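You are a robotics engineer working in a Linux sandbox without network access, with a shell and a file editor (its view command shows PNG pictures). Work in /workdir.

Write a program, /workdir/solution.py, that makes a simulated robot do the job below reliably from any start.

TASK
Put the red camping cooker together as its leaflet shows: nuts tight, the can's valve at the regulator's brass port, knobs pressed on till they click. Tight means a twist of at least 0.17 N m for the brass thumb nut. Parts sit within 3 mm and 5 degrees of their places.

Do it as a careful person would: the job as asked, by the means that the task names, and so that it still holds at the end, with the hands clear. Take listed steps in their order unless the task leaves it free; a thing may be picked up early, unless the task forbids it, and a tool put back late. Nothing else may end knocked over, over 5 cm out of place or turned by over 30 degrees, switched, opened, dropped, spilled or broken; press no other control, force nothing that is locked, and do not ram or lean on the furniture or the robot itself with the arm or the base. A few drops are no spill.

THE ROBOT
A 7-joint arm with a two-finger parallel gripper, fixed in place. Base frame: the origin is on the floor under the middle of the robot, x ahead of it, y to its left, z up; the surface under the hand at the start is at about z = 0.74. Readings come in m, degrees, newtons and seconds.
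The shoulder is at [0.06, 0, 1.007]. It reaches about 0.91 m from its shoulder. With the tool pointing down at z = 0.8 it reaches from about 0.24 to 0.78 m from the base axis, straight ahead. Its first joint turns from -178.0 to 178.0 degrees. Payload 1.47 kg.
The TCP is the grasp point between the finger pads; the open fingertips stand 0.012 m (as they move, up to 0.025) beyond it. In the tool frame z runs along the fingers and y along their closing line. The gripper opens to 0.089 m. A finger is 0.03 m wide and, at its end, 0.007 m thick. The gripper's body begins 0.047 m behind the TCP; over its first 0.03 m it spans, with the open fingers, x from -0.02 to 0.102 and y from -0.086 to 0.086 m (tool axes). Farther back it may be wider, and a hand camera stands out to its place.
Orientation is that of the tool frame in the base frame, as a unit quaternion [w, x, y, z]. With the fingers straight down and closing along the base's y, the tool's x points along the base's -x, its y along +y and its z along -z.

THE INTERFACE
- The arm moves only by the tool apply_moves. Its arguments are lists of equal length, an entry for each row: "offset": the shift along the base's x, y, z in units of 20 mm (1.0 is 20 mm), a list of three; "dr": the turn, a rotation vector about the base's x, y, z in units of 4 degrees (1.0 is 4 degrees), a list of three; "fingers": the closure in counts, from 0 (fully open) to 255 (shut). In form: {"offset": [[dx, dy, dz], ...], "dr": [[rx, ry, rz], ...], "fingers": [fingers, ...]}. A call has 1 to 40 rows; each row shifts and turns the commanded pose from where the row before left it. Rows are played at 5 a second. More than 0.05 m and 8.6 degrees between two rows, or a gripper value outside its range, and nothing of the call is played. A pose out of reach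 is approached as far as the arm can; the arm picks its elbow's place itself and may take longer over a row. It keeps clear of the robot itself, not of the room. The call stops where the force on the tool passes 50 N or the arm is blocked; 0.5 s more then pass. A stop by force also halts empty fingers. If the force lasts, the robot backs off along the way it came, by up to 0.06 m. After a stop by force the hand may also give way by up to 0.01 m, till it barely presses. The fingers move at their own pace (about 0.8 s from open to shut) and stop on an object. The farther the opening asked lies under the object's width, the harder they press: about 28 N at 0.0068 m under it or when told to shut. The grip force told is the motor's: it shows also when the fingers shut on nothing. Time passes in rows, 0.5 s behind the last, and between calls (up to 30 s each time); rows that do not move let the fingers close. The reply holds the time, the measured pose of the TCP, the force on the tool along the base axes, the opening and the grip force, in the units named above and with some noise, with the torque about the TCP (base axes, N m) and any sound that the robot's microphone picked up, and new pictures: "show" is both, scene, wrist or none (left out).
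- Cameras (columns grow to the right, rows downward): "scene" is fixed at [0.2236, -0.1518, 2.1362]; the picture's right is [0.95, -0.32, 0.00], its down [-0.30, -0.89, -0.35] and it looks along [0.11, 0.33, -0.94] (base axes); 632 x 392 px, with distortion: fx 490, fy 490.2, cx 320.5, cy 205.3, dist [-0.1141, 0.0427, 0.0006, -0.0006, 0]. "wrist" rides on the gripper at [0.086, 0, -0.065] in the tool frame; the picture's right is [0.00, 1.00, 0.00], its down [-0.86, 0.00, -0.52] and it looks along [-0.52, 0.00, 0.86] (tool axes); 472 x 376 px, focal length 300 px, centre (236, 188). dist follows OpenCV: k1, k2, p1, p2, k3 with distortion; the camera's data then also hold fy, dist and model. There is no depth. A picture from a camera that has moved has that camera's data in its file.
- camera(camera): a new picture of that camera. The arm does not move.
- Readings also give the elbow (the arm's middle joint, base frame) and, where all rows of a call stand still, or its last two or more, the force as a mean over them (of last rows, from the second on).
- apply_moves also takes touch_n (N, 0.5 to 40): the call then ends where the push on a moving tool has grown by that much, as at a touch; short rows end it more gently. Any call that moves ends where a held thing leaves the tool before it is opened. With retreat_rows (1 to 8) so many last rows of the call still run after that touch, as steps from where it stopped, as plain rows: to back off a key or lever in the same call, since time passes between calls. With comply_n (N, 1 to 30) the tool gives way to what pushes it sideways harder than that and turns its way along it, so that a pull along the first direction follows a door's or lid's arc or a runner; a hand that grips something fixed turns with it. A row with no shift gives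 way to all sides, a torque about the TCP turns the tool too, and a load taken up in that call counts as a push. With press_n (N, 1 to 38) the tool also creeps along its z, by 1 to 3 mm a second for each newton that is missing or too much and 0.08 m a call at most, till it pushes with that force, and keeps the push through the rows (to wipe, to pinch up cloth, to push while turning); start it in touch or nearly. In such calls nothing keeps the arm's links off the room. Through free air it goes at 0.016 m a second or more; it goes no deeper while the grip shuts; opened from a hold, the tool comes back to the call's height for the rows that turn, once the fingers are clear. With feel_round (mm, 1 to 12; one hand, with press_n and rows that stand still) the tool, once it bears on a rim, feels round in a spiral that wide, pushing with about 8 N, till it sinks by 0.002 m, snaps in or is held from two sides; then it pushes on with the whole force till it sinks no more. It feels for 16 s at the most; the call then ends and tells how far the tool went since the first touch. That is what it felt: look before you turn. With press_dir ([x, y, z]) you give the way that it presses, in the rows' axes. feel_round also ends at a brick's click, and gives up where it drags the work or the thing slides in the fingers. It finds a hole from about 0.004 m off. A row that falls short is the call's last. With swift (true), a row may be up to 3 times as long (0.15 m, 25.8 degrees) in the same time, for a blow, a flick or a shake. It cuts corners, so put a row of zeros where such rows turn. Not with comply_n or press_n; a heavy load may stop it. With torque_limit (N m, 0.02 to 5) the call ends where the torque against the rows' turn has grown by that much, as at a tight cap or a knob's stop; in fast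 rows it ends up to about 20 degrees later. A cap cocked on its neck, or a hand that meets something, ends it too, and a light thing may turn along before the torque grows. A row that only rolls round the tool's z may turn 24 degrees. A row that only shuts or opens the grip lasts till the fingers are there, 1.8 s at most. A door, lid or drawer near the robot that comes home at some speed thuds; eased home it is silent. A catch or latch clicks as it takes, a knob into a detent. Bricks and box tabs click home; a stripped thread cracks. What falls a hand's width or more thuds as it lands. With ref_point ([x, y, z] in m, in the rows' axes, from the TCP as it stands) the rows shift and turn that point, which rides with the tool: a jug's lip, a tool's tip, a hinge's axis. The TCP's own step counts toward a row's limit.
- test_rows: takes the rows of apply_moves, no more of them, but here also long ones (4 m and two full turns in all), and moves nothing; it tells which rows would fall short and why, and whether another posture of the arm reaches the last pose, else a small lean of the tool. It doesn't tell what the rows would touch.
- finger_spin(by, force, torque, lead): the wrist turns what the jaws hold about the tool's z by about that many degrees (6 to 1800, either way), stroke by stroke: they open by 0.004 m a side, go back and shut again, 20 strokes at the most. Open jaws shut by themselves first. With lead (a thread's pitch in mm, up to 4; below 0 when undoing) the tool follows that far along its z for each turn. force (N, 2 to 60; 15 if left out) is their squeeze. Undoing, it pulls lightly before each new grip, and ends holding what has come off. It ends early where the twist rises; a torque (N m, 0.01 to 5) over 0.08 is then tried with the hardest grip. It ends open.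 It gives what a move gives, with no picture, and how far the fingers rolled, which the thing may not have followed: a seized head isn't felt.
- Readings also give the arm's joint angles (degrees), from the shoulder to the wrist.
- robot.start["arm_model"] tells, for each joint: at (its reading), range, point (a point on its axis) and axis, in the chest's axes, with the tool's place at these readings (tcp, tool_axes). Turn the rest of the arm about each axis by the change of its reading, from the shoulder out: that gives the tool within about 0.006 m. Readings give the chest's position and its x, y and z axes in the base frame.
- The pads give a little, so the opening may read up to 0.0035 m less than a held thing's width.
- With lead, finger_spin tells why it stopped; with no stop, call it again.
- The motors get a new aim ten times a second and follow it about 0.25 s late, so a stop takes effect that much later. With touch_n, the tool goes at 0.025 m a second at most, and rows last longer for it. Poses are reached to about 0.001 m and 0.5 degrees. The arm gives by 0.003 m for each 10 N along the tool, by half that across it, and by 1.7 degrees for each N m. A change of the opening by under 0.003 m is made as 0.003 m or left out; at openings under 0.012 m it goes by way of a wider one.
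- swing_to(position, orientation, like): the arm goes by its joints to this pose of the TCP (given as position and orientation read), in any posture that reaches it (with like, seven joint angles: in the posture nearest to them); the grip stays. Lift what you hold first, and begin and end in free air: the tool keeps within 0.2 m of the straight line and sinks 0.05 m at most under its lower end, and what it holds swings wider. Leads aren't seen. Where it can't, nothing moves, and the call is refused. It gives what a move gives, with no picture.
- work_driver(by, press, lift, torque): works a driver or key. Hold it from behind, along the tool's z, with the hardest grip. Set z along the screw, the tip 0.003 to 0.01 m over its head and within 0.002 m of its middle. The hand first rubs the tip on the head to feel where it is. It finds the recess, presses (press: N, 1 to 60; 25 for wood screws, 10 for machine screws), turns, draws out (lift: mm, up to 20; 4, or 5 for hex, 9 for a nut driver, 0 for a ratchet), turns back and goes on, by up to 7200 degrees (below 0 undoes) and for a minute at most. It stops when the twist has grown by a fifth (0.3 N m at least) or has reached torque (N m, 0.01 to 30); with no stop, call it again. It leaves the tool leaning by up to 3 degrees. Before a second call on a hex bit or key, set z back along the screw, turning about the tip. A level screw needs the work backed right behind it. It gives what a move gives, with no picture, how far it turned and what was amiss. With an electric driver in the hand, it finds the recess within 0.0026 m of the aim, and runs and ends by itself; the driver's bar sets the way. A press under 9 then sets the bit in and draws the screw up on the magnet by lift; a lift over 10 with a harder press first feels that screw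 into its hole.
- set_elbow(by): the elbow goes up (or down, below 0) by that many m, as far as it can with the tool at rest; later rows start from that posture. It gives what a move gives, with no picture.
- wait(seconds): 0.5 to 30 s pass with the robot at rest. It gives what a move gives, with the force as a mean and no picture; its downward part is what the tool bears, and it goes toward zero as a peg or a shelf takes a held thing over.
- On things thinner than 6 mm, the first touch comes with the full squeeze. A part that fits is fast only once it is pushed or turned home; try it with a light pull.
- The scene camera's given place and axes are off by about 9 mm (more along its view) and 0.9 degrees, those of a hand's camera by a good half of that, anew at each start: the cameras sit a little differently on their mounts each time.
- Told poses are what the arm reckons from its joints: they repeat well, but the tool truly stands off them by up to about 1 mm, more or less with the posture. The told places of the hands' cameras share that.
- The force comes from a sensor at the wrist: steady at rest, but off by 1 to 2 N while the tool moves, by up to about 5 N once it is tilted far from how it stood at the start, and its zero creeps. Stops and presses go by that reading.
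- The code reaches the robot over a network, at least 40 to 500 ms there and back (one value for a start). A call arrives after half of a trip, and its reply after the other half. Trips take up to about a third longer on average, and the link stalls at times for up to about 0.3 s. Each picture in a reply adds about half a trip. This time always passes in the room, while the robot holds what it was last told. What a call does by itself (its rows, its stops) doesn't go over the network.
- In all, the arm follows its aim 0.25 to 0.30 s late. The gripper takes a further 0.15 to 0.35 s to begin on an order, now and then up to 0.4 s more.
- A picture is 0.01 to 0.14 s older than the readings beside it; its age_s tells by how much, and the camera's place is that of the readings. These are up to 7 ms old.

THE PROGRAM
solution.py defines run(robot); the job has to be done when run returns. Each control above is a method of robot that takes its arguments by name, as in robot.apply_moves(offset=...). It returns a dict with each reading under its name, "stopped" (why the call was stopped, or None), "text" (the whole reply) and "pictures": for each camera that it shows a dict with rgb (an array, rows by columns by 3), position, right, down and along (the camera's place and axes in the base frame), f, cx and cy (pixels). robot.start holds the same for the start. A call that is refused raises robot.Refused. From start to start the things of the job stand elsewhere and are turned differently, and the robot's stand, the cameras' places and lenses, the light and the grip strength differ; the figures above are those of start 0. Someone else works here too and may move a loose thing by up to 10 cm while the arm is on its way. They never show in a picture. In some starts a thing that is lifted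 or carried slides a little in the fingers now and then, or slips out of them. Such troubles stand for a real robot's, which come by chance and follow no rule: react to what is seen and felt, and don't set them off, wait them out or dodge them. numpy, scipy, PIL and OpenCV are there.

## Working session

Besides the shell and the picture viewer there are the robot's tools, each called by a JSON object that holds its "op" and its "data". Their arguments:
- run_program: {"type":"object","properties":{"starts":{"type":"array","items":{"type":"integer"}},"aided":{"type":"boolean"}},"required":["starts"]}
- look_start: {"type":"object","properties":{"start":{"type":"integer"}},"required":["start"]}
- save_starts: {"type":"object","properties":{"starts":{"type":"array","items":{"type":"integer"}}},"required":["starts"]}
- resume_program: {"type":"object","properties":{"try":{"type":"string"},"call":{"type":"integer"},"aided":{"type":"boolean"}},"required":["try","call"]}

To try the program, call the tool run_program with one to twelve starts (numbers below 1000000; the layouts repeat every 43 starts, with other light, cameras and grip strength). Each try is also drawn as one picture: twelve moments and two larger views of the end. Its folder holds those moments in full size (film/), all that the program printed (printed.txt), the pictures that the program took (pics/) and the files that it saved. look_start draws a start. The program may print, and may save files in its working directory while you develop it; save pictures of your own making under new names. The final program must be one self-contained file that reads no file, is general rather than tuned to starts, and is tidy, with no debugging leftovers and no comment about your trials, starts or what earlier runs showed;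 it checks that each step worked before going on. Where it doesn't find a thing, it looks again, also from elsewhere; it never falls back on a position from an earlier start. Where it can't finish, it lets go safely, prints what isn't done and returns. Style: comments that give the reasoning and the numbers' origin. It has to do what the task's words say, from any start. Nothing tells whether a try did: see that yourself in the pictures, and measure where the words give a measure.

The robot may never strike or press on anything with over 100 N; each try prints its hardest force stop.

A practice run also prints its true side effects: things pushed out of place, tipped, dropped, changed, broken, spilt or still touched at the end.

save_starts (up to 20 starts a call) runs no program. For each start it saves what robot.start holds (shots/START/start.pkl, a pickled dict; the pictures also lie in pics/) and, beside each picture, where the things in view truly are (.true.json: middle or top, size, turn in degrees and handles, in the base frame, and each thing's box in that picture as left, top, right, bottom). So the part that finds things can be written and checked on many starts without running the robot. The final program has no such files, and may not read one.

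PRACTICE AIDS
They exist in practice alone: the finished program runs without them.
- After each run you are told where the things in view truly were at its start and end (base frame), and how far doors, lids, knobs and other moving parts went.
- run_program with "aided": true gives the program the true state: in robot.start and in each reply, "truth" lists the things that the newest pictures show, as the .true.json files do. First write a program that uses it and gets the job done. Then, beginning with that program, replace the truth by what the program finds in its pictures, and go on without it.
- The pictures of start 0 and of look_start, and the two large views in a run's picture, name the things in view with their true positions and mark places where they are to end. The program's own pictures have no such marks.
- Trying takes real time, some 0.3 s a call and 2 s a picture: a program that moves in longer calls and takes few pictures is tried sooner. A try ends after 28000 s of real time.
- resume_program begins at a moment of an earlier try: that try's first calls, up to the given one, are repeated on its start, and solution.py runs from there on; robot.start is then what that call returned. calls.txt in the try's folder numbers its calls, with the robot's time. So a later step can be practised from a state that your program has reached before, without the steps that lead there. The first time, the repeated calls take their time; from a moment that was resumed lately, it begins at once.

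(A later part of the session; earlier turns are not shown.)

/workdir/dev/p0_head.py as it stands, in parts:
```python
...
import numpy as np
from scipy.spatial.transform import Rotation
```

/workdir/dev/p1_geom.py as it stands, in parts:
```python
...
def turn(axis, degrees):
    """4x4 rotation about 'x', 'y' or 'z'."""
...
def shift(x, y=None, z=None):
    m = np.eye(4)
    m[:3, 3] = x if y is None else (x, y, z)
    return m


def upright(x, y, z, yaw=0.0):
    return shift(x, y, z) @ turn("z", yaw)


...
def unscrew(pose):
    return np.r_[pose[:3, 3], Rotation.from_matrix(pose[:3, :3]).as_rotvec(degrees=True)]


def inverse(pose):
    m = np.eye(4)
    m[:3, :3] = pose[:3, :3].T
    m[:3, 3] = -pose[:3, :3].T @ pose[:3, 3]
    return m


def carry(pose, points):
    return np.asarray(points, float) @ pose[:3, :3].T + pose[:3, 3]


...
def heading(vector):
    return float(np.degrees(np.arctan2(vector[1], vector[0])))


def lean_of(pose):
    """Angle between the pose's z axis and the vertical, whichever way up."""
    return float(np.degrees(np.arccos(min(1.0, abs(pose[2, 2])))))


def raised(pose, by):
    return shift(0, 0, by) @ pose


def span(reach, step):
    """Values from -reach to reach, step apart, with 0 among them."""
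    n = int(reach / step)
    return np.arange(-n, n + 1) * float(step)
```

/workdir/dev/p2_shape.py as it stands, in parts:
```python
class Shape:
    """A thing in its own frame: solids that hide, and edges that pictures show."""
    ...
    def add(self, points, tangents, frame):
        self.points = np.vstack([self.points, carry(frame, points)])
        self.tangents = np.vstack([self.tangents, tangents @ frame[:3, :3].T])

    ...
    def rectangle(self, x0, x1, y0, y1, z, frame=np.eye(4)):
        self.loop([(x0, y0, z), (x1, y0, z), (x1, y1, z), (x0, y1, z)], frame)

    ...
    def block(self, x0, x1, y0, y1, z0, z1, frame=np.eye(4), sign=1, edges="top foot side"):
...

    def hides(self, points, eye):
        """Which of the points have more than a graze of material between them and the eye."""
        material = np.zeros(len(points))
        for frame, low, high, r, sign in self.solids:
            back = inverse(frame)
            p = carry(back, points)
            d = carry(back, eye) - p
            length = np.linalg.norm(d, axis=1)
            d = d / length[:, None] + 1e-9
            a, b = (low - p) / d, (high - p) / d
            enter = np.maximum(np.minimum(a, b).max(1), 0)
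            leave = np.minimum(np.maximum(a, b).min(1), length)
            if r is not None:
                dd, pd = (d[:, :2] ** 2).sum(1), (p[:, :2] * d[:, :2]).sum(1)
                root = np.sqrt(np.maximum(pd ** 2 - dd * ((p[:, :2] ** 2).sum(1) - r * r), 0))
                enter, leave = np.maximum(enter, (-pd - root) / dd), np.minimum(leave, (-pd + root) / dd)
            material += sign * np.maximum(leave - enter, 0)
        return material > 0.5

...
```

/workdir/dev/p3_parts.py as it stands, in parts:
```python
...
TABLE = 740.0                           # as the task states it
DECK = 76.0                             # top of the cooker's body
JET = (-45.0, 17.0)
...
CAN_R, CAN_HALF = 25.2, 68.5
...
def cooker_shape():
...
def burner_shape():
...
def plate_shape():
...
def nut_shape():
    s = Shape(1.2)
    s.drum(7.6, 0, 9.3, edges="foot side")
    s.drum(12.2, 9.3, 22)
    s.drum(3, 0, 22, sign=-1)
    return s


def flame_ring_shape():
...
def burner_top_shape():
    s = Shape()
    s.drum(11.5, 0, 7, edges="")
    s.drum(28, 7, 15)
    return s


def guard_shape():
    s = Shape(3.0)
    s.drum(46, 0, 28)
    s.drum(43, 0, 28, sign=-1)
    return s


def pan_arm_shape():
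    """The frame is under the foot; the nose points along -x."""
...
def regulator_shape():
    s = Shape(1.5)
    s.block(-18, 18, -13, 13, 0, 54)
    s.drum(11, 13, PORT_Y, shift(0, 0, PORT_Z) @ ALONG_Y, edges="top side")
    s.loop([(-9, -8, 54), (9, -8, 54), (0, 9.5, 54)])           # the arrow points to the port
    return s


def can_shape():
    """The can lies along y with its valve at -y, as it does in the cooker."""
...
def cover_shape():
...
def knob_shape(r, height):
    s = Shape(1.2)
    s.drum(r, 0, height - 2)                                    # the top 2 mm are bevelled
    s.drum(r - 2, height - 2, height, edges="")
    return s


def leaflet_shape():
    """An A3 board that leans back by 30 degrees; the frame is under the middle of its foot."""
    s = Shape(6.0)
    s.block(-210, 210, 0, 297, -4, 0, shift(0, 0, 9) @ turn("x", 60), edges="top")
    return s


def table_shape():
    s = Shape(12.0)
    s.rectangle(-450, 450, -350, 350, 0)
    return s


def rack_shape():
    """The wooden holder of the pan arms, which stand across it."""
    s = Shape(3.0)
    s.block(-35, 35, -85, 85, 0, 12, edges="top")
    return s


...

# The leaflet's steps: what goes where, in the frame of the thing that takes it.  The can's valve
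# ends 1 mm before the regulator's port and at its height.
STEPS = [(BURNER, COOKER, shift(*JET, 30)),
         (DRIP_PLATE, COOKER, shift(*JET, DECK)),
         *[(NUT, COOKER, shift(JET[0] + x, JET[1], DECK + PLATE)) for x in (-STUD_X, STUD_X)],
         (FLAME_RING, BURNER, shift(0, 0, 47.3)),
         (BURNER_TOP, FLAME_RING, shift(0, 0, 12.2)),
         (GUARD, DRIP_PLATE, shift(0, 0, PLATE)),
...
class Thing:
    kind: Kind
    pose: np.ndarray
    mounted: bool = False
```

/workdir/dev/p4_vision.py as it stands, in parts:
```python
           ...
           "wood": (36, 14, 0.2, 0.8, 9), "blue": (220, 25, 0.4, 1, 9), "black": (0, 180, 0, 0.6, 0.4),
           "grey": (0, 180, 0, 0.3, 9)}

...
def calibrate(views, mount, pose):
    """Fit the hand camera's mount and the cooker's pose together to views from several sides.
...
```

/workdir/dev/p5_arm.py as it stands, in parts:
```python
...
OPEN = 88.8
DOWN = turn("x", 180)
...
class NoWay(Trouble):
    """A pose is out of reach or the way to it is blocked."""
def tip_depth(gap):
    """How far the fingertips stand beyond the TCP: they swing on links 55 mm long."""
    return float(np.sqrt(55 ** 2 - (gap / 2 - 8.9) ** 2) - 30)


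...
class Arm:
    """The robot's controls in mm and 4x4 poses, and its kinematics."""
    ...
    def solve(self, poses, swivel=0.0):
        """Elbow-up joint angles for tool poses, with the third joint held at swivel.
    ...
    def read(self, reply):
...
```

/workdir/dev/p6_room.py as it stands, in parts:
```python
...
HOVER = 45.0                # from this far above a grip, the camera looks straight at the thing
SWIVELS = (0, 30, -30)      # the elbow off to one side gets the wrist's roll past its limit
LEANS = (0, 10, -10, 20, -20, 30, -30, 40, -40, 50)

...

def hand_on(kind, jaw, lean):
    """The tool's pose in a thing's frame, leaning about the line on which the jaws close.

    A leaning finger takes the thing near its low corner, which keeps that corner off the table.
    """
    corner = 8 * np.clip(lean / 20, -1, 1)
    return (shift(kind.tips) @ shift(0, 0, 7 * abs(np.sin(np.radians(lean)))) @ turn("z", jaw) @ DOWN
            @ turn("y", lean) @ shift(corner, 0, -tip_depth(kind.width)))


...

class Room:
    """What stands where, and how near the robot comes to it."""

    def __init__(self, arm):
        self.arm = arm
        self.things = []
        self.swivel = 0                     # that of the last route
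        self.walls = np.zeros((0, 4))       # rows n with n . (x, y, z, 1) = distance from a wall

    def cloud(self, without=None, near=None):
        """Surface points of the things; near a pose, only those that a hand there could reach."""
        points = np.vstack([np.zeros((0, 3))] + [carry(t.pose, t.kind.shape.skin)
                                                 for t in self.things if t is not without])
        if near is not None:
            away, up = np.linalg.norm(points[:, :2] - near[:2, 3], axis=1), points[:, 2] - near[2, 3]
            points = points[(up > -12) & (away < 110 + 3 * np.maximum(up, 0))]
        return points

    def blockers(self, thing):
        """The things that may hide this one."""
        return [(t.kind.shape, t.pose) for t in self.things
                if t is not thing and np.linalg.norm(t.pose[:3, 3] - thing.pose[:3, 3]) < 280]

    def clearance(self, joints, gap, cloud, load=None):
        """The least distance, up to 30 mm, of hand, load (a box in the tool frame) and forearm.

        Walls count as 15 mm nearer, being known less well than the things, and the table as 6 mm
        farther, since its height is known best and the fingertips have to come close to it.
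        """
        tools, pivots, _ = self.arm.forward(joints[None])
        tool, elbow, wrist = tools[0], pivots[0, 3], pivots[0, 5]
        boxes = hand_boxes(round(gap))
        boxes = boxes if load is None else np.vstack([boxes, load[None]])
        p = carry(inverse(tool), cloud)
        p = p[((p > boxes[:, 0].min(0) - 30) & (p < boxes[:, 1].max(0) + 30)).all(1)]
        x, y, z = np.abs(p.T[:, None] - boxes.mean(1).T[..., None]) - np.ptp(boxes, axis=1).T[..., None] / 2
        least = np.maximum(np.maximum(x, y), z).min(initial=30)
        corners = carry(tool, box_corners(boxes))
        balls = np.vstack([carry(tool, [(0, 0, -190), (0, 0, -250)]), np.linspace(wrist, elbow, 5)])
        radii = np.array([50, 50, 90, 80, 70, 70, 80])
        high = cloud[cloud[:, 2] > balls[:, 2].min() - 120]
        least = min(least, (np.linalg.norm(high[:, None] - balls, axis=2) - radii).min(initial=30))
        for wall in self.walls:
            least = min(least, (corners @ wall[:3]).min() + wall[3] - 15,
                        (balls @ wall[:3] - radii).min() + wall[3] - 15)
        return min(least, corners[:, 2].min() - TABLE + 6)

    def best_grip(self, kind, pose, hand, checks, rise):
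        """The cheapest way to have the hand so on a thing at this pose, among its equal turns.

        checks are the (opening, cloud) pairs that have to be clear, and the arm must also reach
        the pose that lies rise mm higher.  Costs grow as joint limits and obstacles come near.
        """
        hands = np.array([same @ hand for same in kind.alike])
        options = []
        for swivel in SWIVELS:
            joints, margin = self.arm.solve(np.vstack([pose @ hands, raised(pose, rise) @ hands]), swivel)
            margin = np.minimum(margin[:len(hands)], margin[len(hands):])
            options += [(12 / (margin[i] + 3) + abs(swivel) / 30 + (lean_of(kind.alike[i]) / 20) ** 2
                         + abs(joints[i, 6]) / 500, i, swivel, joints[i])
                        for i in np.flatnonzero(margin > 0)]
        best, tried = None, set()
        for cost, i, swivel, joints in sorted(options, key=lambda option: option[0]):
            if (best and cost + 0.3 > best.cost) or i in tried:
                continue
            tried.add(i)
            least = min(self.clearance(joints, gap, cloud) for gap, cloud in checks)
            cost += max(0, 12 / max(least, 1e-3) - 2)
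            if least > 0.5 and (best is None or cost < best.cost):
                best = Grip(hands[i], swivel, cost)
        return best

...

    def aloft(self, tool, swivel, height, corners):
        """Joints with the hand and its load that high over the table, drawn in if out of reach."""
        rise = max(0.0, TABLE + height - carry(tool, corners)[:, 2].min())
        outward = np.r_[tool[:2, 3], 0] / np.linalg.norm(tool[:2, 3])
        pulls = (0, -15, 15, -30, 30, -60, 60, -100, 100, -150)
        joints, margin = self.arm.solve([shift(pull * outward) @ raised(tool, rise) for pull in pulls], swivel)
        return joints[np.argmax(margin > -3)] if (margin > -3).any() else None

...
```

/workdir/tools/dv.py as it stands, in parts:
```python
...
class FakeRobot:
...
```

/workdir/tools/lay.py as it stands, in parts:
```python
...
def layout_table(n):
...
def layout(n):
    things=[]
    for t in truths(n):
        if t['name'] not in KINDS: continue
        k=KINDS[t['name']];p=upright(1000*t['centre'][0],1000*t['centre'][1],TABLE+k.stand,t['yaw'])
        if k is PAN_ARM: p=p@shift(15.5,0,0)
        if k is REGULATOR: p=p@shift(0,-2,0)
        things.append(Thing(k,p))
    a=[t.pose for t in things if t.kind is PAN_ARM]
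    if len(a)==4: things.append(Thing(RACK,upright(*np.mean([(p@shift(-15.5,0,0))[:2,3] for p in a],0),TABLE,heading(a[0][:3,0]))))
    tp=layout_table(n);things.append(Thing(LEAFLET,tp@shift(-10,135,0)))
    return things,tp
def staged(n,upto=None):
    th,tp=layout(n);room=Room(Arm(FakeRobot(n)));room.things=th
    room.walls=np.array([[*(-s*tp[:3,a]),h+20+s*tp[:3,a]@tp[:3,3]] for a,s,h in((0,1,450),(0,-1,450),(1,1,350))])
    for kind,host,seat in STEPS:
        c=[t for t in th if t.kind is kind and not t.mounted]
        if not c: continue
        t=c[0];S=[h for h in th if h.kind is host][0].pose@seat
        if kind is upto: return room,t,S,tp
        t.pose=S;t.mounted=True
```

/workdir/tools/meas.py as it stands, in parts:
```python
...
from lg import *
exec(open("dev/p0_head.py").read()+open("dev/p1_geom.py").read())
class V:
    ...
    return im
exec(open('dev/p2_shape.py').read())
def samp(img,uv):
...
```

View /workdir/v/a.png

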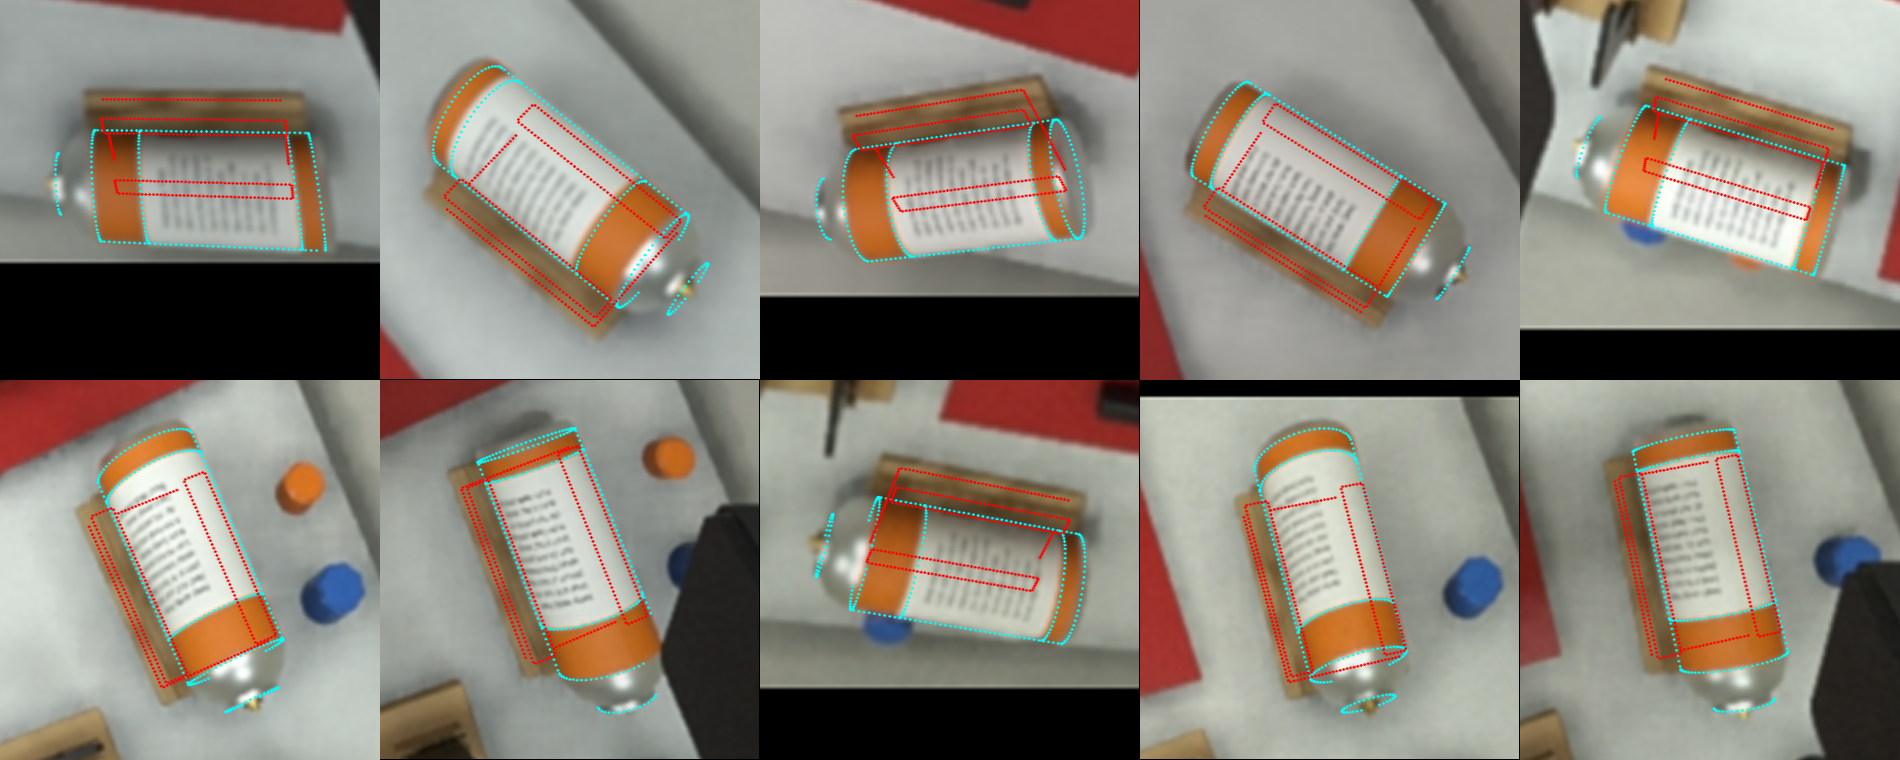

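```bash
cd /workdir
grep -n "held\|refit" runs/010_start45/printed.txt | sed -E 's/.*t=[0-9]+ (refit|held) (.*) d=.*found=([0-9.]+).*gap=(.*)/\1 \2 \3 \4/' | awk '{k=$2" "$3" "$4; sub(/ [0-9.]+$/,"",k); a[k]=a[k]" "substr($1,1,1)$(NF-1)"/"$NF} END{for(k in a) print k":"a[k]}'
python3 - <<'EOF'
s=open('dev/p3_parts.py').read()
i=s.index('def rack_shape():');j=s.index("# The leaflet's steps")
s=s[:i]+'''def board_shape(half_x, y0, y1, height):
    s = Shape(3.0)
    s.block(-half_x, half_x, y0, y1, 0, height, edges="top")
    return s


ROUND = [turn("z", a) for a in range(0, 360, 15)]
HALF_TURN = [np.eye(4), turn("z", 180)]
ROLLED = [shift(0, 0, CAN_R) @ turn("y", a) @ shift(0, 0, -CAN_R) for a in (0, 12, -12, 24, -24, 36, -36)]


@dataclass(frozen=True)
class Hold:
    width: float                # the opening while the thing is held
    tips: tuple                 # the point between the fingertips
    jaws: tuple = (0,)          # headings of the tool's x at which the jaws fit it


@dataclass(eq=False)
class Kind:
    name: str
    shape: Shape
    colour: str = "any"
    holds: list = field(default_factory=list)                   # the best first
    alike: list = field(default_factory=lambda: [np.eye(4)])    # turns that leave it the same
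    entry: float = 0.0          # how far it slides into its place
    stand: float = 0.0          # height of its underside over the table while it waits


COOKER = Kind("red camping cooker", cooker_shape(), "red")
BURNER = Kind("burner body", burner_shape(), "grey", [Hold(54, (0, 0, 36))], ROUND, 20)
DRIP_PLATE = Kind("steel drip plate", plate_shape(), "grey", [Hold(84, (0, 0, 4.5), tuple(range(0, 180, 15)))],
                  HALF_TURN, 13)
NUT = Kind("brass thumb nut", nut_shape(), "brass", [Hold(24.4, (0, 0, 8))], ROUND, 10)
FLAME_RING = Kind("brass flame ring", flame_ring_shape(), "brass", [Hold(52, (0, 0, 8.5))], ROUND, 7)
BURNER_TOP = Kind("black burner top", burner_top_shape(), "black", [Hold(56, (0, 0, 4))], ROUND, 7)
# The guard is wider than the jaws open, so it is taken by its wall; the flat inner finger
# bridges the wall's curve by 2.7 mm.
GUARD = Kind("wind guard ring", guard_shape(), "grey", [Hold(5.7, (0, 43.1, 17), (0, 180))], ROUND, 12)
PAN_ARM = Kind("black pan arm", pan_arm_shape(), "black", [Hold(4, (-5, 0, 22), (0, 180))], entry=14, stand=12)
REGULATOR = Kind("gas regulator", regulator_shape(), "grey",
                 [Hold(36, (0, 0, 34), (90, 270)), Hold(30, (0, 2, 25), (0, 180))], entry=6)
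CAN = Kind("slim butane can", can_shape(), "orange",
           [Hold(2 * CAN_R, (0, y, CAN_R - 4), (90, 270)) for y in (16, 28)], ROLLED, 12, stand=6)
COVER = Kind("red bay cover", cover_shape(), "red", [Hold(13.5, (0, 0, 12.5), (90, 270))], HALF_TURN, 8)
ORANGE = Kind("orange spark button", knob_shape(11, 17), "orange", [Hold(22, (0, 0, 5))], ROUND, 10)
BLUE = Kind("blue lock knob", knob_shape(13.2, 24), "blue", [Hold(26.4, (0, 0, 6))], ROUND, 10)
BLACK = Kind("black gas knob", knob_shape(16.7, 20), "black", [Hold(33.4, (0, 0, 6))], ROUND, 10)
KNOBS = (ORANGE, BLUE, BLACK)
LEAFLET = Kind("leaflet", leaflet_shape())
TABLE_TOP = Kind("table", table_shape())
RACK = Kind("pan arm holder", board_shape(35.5, -85, 85, 12), "wood")
SLOTS = [shift(15.5, y, PAN_ARM.stand) for y in (-63, -21, 21, 63)]     # the pan arms in their holder
CAN_REST = Kind("can rest", board_shape(35, -48, 64, 14), "wood")

'''+s[j:]
s=s.replace('''    mounted: bool = False
''','''    mounted: bool = False
    lost: bool = False          # it is no longer known to be at its pose
''')
s=s.replace('''    s = Shape(12.0)
    s.rectangle(-450, 450, -350, 350, 0)''','''    """The frame's x runs to the right and its y away from the robot."""
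    s = Shape(12.0)
    s.rectangle(-TABLE_X, TABLE_X, -TABLE_Y, TABLE_Y, 0)''')
s=s.replace('''DECK = 76.0 ''','''TABLE_X, TABLE_Y = 450.0, 350.0         # half its width and depth
DECK = 76.0 ''')
open('dev/p3_parts.py','w').write(s)

s=open('dev/p2_shape.py').read()
s=s.replace('''    def hides(self, points, eye):''','''    def include(self, other, pose):
        self.add(other.points, other.tangents, pose)
        self.solids += [(pose @ frame, *sizes) for frame, *sizes in other.solids]
        self.barrels += [(pose @ frame, *sizes) for frame, *sizes in other.barrels]

    def hides(self, points, eye):''')
open('dev/p2_shape.py','w').write(s)

s=open('dev/p4_vision.py').read()
s=s.replace('"grey": (0, 180, 0, 0.3, 9)}','"grey": (0, 180, 0, 0.3, 9), "any": (0, 180, 0, 9, 9)}')
open('dev/p4_vision.py','w').write(s)

s=open('dev/p6_room.py').read()
i=s.index('def hand_on(');j=s.index('    def cloud(')
s=s[:i]+'''def hand_on(hold, jaw, lean):
    """The tool's pose in a thing's frame, leaning about the line on which the jaws close.

    A leaning finger takes the thing near its low corner, which keeps that corner off the table.
    """
    corner = 8 * np.clip(lean / 20, -1, 1)
    return (shift(hold.tips) @ shift(0, 0, 7 * abs(np.sin(np.radians(lean)))) @ turn("z", jaw) @ DOWN
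            @ turn("y", lean) @ shift(corner, 0, -tip_depth(hold.width)))


def wide(width):
    """The opening on the way down to a thing."""
    return min(OPEN, width + 13)


def loose(width):
    """The opening that lets a thing go; the fingers make no change under 3 mm, nor below 12 mm."""
    return min(OPEN, max(width + 5, 13))


@dataclass
class Grip:
    hand: np.ndarray        # the tool's pose in the frame of the thing
    width: float
    swivel: float
    cost: float


class Room:
    """What stands where, and how near the robot comes to it."""

    def __init__(self, arm):
        self.arm = arm
        self.things = []
        self.swivel = 0                     # that of the last route
        self.table = None
        self.walls = np.zeros((0, 4))       # rows n with n . (x, y, z, 1) = distance from a wall

    def set_table(self, pose):
        """The table stands in a corner, 30 mm from the walls; all three far sides count as walls."""
        self.table = pose
        sides = [(-1, 0, 0, TABLE_X + 30), (1, 0, 0, TABLE_X + 30), (0, -1, 0, TABLE_Y + 30)]
        self.walls = np.array(sides) @ inverse(pose)

'''+s[j:]
i=s.index('    def blockers(');j=s.index('    def clearance(')
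s=s[:i]+s[j:]
i=s.index('    def best_grip(');j=s.index('    def aloft(')
s=s[:i]+'''    def grip_finder(self, thing, pose, taking):
        """A function that gives the cheapest Grip for a hold, jaw and lean, with the thing at this pose.

        It chooses among the thing's equal turns and the elbow's swivels.  Costs grow as joint
        limits and obstacles come near, and the arm must also reach the pose HOVER higher.
        """
        kind, others = thing.kind, self.cloud(thing, pose)

        @cache
        def best_grip(hold, jaw, lean):
            checks = [(loose(hold.width), others)]
            if taking:
                checks = [(wide(hold.width), others), (hold.width, others),
                          (wide(hold.width), carry(pose, kind.shape.skin))]
            hands = np.array([same @ hand_on(hold, jaw, lean) for same in kind.alike])
            options = []
            for swivel in SWIVELS:
                joints, margin = self.arm.solve(np.vstack([pose @ hands, raised(pose, HOVER) @ hands]), swivel)
                margin = np.minimum(margin[:len(hands)], margin[len(hands):])
                options += [(12 / (margin[i] + 3) + abs(swivel) / 30 + (lean_of(kind.alike[i]) / 20) ** 2
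                             + abs(joints[i, 6]) / 500, i, swivel, joints[i])
                            for i in np.flatnonzero(margin > 0)]
            best, tried = None, set()
            for cost, i, swivel, joints in sorted(options, key=lambda option: option[0]):
                if (best and cost + 0.3 > best.cost) or i in tried:
                    continue
                tried.add(i)
                least = min(self.clearance(joints, gap, cloud) for gap, cloud in checks)
                cost += max(0, 10 / max(least, 1e-3) - 2.5)
                if least > 0.7 and (best is None or cost < best.cost):
                    best = Grip(hands[i], hold.width, swivel, cost)
            return best
        return best_grip

    def stopovers(self, thing):
        """Poses on the table, in easy reach, that leave the most room round the thing."""
        radius = thing.kind.shape.radius
        spots = carry(self.table, [(x, y, 0) for x in span(TABLE_X - radius - 30, 20)
                                   for y in span(TABLE_Y - radius - 30, 20)])
        free = cKDTree(self.cloud(thing)[:, :2]).query(spots[:, :2])[0] - radius
        merit = np.minimum(free, 70) - 0.3 * np.maximum(np.abs(np.hypot(spots[:, 0], spots[:, 1]) - 520) - 100, 0)
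        merit = np.where(free > 8, merit - 0.01 * np.linalg.norm(spots - thing.pose[:3, 3], axis=1), -np.inf)
        for _ in range(4):
            if merit.max() == -np.inf:
                return
            spot = spots[merit.argmax()]
            merit[np.linalg.norm(spots - spot, axis=1) < 100] = -np.inf
            for yaw in (0,) if thing.kind.alike is ROUND else (-90, 90, 0, 180):
                yield upright(*spot, heading(spot) + yaw)

    def way(self, thing, seat, leans):
        """Grips to take the thing and to put it, and the stopover to put it at first, if one is needed.

        What stands very near, very far or by a wall cannot be taken as its seat needs it held.
        """
        kind = thing.kind
        take, put = self.grip_finder(thing, thing.pose, True), self.grip_finder(thing, seat, False)
        direct = pair(kind, take, put, leans)
        if direct:
            return *direct, None
        for spot in self.stopovers(thing):
            if pair(kind, self.grip_finder(thing, spot, True), put, leans):
                first = pair(kind, take, self.grip_finder(thing, spot, False), LEANS)
                if first:
                    return *first, spot
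        raise NoWay(f"there is no room to take the {kind.name} and put it in its place")

'''+s[j:]
s=s.replace('''class Room:
''','''def pair(kind, take, put, leans):
    """The cheapest grip that both finders allow, as each of them gives it, or None."""
    best, best_cost = None, np.inf
    for lean, (rank, hold) in itertools.product(leans, enumerate(kind.holds)):
        for jaw in hold.jaws:
            cost = (lean / 12) ** 2 + rank
            first = cost < best_cost and take(hold, jaw, lean)
            second = first and cost + first.cost < best_cost and put(hold, jaw, lean)
            if second and cost + first.cost + second.cost < best_cost:
                best, best_cost = (first, second), cost + first.cost + second.cost
    return best


class Room:
''')
s=s.replace("Walls count as 15 mm nearer","Walls count as 10 mm nearer").replace("wall[3] - 15","wall[3] - 10")
s=s.replace("LEANS = (0, 10, -10, 20, -20, 30, -30, 40, -40, 50)","LEANS = (0, 10, -10, 20, -20, 30, -30, 40, -40, 50, -50)")
open('dev/p6_room.py','w').write(s)
s=open('dev/p0_head.py').read()
s=s.replace("from scipy.spatial.transform","from scipy.spatial import cKDTree\nfrom scipy.spatial.transform")
open('dev/p0_head.py','w').write(s)
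s=open('tools/lay.py').read()
s=s.replace("    room.walls=np.array([[*(-s*tp[:3,a]),h+20+s*tp[:3,a]@tp[:3,3]] for a,s,h in((0,1,450),(0,-1,450),(1,1,350))])","    room.set_table(tp)")
s=s.replace("    tp=layout_table(n);things","    things+=[Thing(CAN_REST,raised(t.pose,-6)) for t in things if t.kind is CAN]\n    tp=layout_table(n);things")
open('tools/lay.py','w').write(s)
EOF
cat > /tmp/a.py <<'EOF'
exec(open('/workdir/tools/lay.py').read())
for n in range(int(sys.argv[1]),43,2):
    th,tp=layout(n);room=Room(Arm(FakeRobot(n)));room.things=th;room.set_table(tp)
    out=[];t0=time.time()
    for kind,host,seat in STEPS:
        c=[t for t in th if t.kind is kind and not t.mounted]
        if not c: continue
        t=c[0];S=[h for h in th if h.kind is host][0].pose@seat;r=round(np.hypot(*t.pose[:2,3]));nm=kind.name.split()[-1]
        try:
            a,b,spot=room.way(t,S,(0,) if kind is NUT else LEANS)
            if spot is not None or a.cost+b.cost>9 or lean_of(a.hand)>15: out.append(f'{nm}@{r}:{lean_of(a.hand):.0f},{a.cost:.0f},{b.cost:.0f}'+('' if spot is None else f'->{unscrew(inverse(tp)@spot)[[0,1]].round()}'.replace(' ','')))
        except NoWay: out.append(f'NONE:{nm}@{r}')
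        t.pose=S;t.mounted=True
    print(n,*out,f'{time.time()-t0:.0f}s',flush=True)
EOF
time (python3 /tmp/a.py 0 > /tmp/o1 & python3 /tmp/a.py 1 > /tmp/o2; wait); cat /tmp/o1 /tmp/o2 | sort -n
```

```text
steel drip plate: r0.86/88.3 r0.76/88.3 h0.73/83.3 h0.81/83.3 r0.88/88.8 r0.87/5.3 r0.90/4.1 r0.83/4.1 r0.82/4.1 r0.88/4.1
black gas knob: r0.73/49.2 r0.71/49.2 h0.65/34.1 h0.74/34.1 r0.47/39.1
orange spark button: r0.91/38.4 r0.86/38.4 h0.85/22.1 h0.83/22.1 r0.83/28.1
slim butane can: r0.79/66.5 r0.79/66.5 h0.74/49.9 h0.76/49.9 r0.76/56.4
gas regulator: r0.92/52.1 r0.92/52.1 h0.90/36.0 h0.80/36.0 r0.73/42.5
brass thumb nut: r0.69/40.8 r0.62/40.8 h0.50/24.0 h0.59/24.0 r0.74/37.2 r0.67/40.1 r0.67/40.1 h0.65/24.7 h0.72/24.7 r0.83/37.2
blue lock knob: r0.74/42.0 r0.65/42.0 h0.65/26.9 h0.67/26.9 r0.72/31.9
red bay cover: r0.81/27.6 r0.65/27.6 h0.54/13.9 h0.55/13.9 r0.76/18.5
red camping cooker: r0.88/53.3 r0.95/83.3 r0.98/24.0 r0.91/24.7 r0.83/36.0 r0.93/49.9 r0.75/13.9 r0.98/22.1 r0.95/26.9 r1.00/34.1
wind guard ring: r0.87/22.1 r0.83/22.1 h0.70/5.3 h0.76/5.3 r0.44/12.7
brass flame ring: r0.89/67.9 r0.87/67.9 h0.82/52.1 h0.75/52.1 r0.81/58.3 r0.90/55.7
black pan arm: r0.79/19.9 r0.80/19.9 h0.43/4.1 h0.63/4.1 r0.71/12.7 r0.80/19.9 r0.80/19.9 h0.50/4.1 h0.45/4.1 r0.63/12.7 r0.81/19.9 r0.79/19.9 h0.54/4.1 h0.75/4.1 r0.62/12.7 r0.76/19.9 r0.63/19.9 h0.66/4.1 h0.86/4.1 r0.69/12.7
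black burner top: r0.89/72.5 r0.81/72.5 h0.85/55.7 h0.79/55.7 r0.91/61.9
burner body: r0.91/70.1 r0.90/70.1 h0.88/53.3 h0.89/53.3 r0.89/60.5 r0.63/52.1
0 ring@340:20,0,2 can@791:16,1,1 5s
1 ring@351:20,0,2 cover@785:20,4,0 6s
2 ring@638:20,0,2 4s
3 nut@300:10,1,0->[-280.-280.] ring@379:20,0,2 4s
4 nut@275:10,1,0->[-240.-180.] ring@327:20,3,2 5s
5 ring@413:20,0,2 can@843:31,14,9 cover@792:20,3,0 5s
6 body@831:20,4,0 ring@740:20,1,2 can@831:23,4,9 cover@833:30,5,0 5s
7 ring@410:20,1,2 can@869:32,3,0->[-340.-60.] 6s
8 ring@366:20,0,2 4s
9 ring@418:20,0,2 can@897:51,2,0->[-260.-120.] cover@803:20,3,1 6s
10 ring@310:20,1,2 5s
11 ring@390:20,1,2 5s
12 ring@327:20,0,2 5s
13 ring@315:20,1,2 5s
14 ring@431:20,0,2 can@847:24,12,3 cover@780:20,3,0 5s
15 ring@320:20,2,2 can@828:26,13,1 6s
16 ring@411:20,0,2 can@796:16,2,1 cover@780:20,3,0 5s
17 ring@415:20,0,2 can@871:32,4,0->[-300.-60.] cover@827:20,4,0 6s
18 ring@381:20,0,2 ring@817:30,1,3 regulator@556:0,1,1->[-180.-260.] 5s
19 ring@375:20,0,2 5s
20 nut@253:20,1,0->[-200.-180.] ring@324:20,1,2 can@756:16,1,1 6s
21 ring@397:20,0,2 5s
22 ring@459:20,0,2 ring@796:20,2,2 can@813:23,2,9 cover@800:20,3,0 5s
23 ring@375:20,1,2 can@705:16,1,1 5s
24 ring@400:20,0,2 4s
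25 ring@473:20,0,2 ring@802:20,3,2 can@818:23,1,9 cover@846:30,5,0 6s
26 nut@285:10,1,0->[-260.-200.] ring@577:20,0,2 regulator@601:20,1,0 5s
27 ring@358:20,0,2 5s
28 ring@435:20,0,2 5s
29 ring@411:20,0,2 4s
30 ring@355:20,1,2 5s
31 nut@291:10,1,1->[400.-300.] ring@739:20,0,2 5s
32 nut@275:10,2,0->[-280.-240.] ring@316:20,1,2 5s
33 ring@362:20,1,2 can@710:16,1,1 5s
34 ring@586:20,0,2 ring@820:30,1,3 4s
35 ring@473:20,0,2 ring@856:30,3,2 cover@783:20,3,0 4s
36 ring@306:20,1,2 5s
37 ring@293:20,1,2 can@757:16,1,1 5s
38 ring@377:20,0,2 can@837:26,14,1 5s
39 ring@611:20,0,2 5s
40 ring@396:20,0,2 ring@812:20,3,3 4s
41 ring@400:20,1,2 can@832:24,11,2 5s
42 ring@286:20,1,2 can@758:16,1,1 4s
real	1m47.151s
user	3m31.277s
sys	0m1.092s
```

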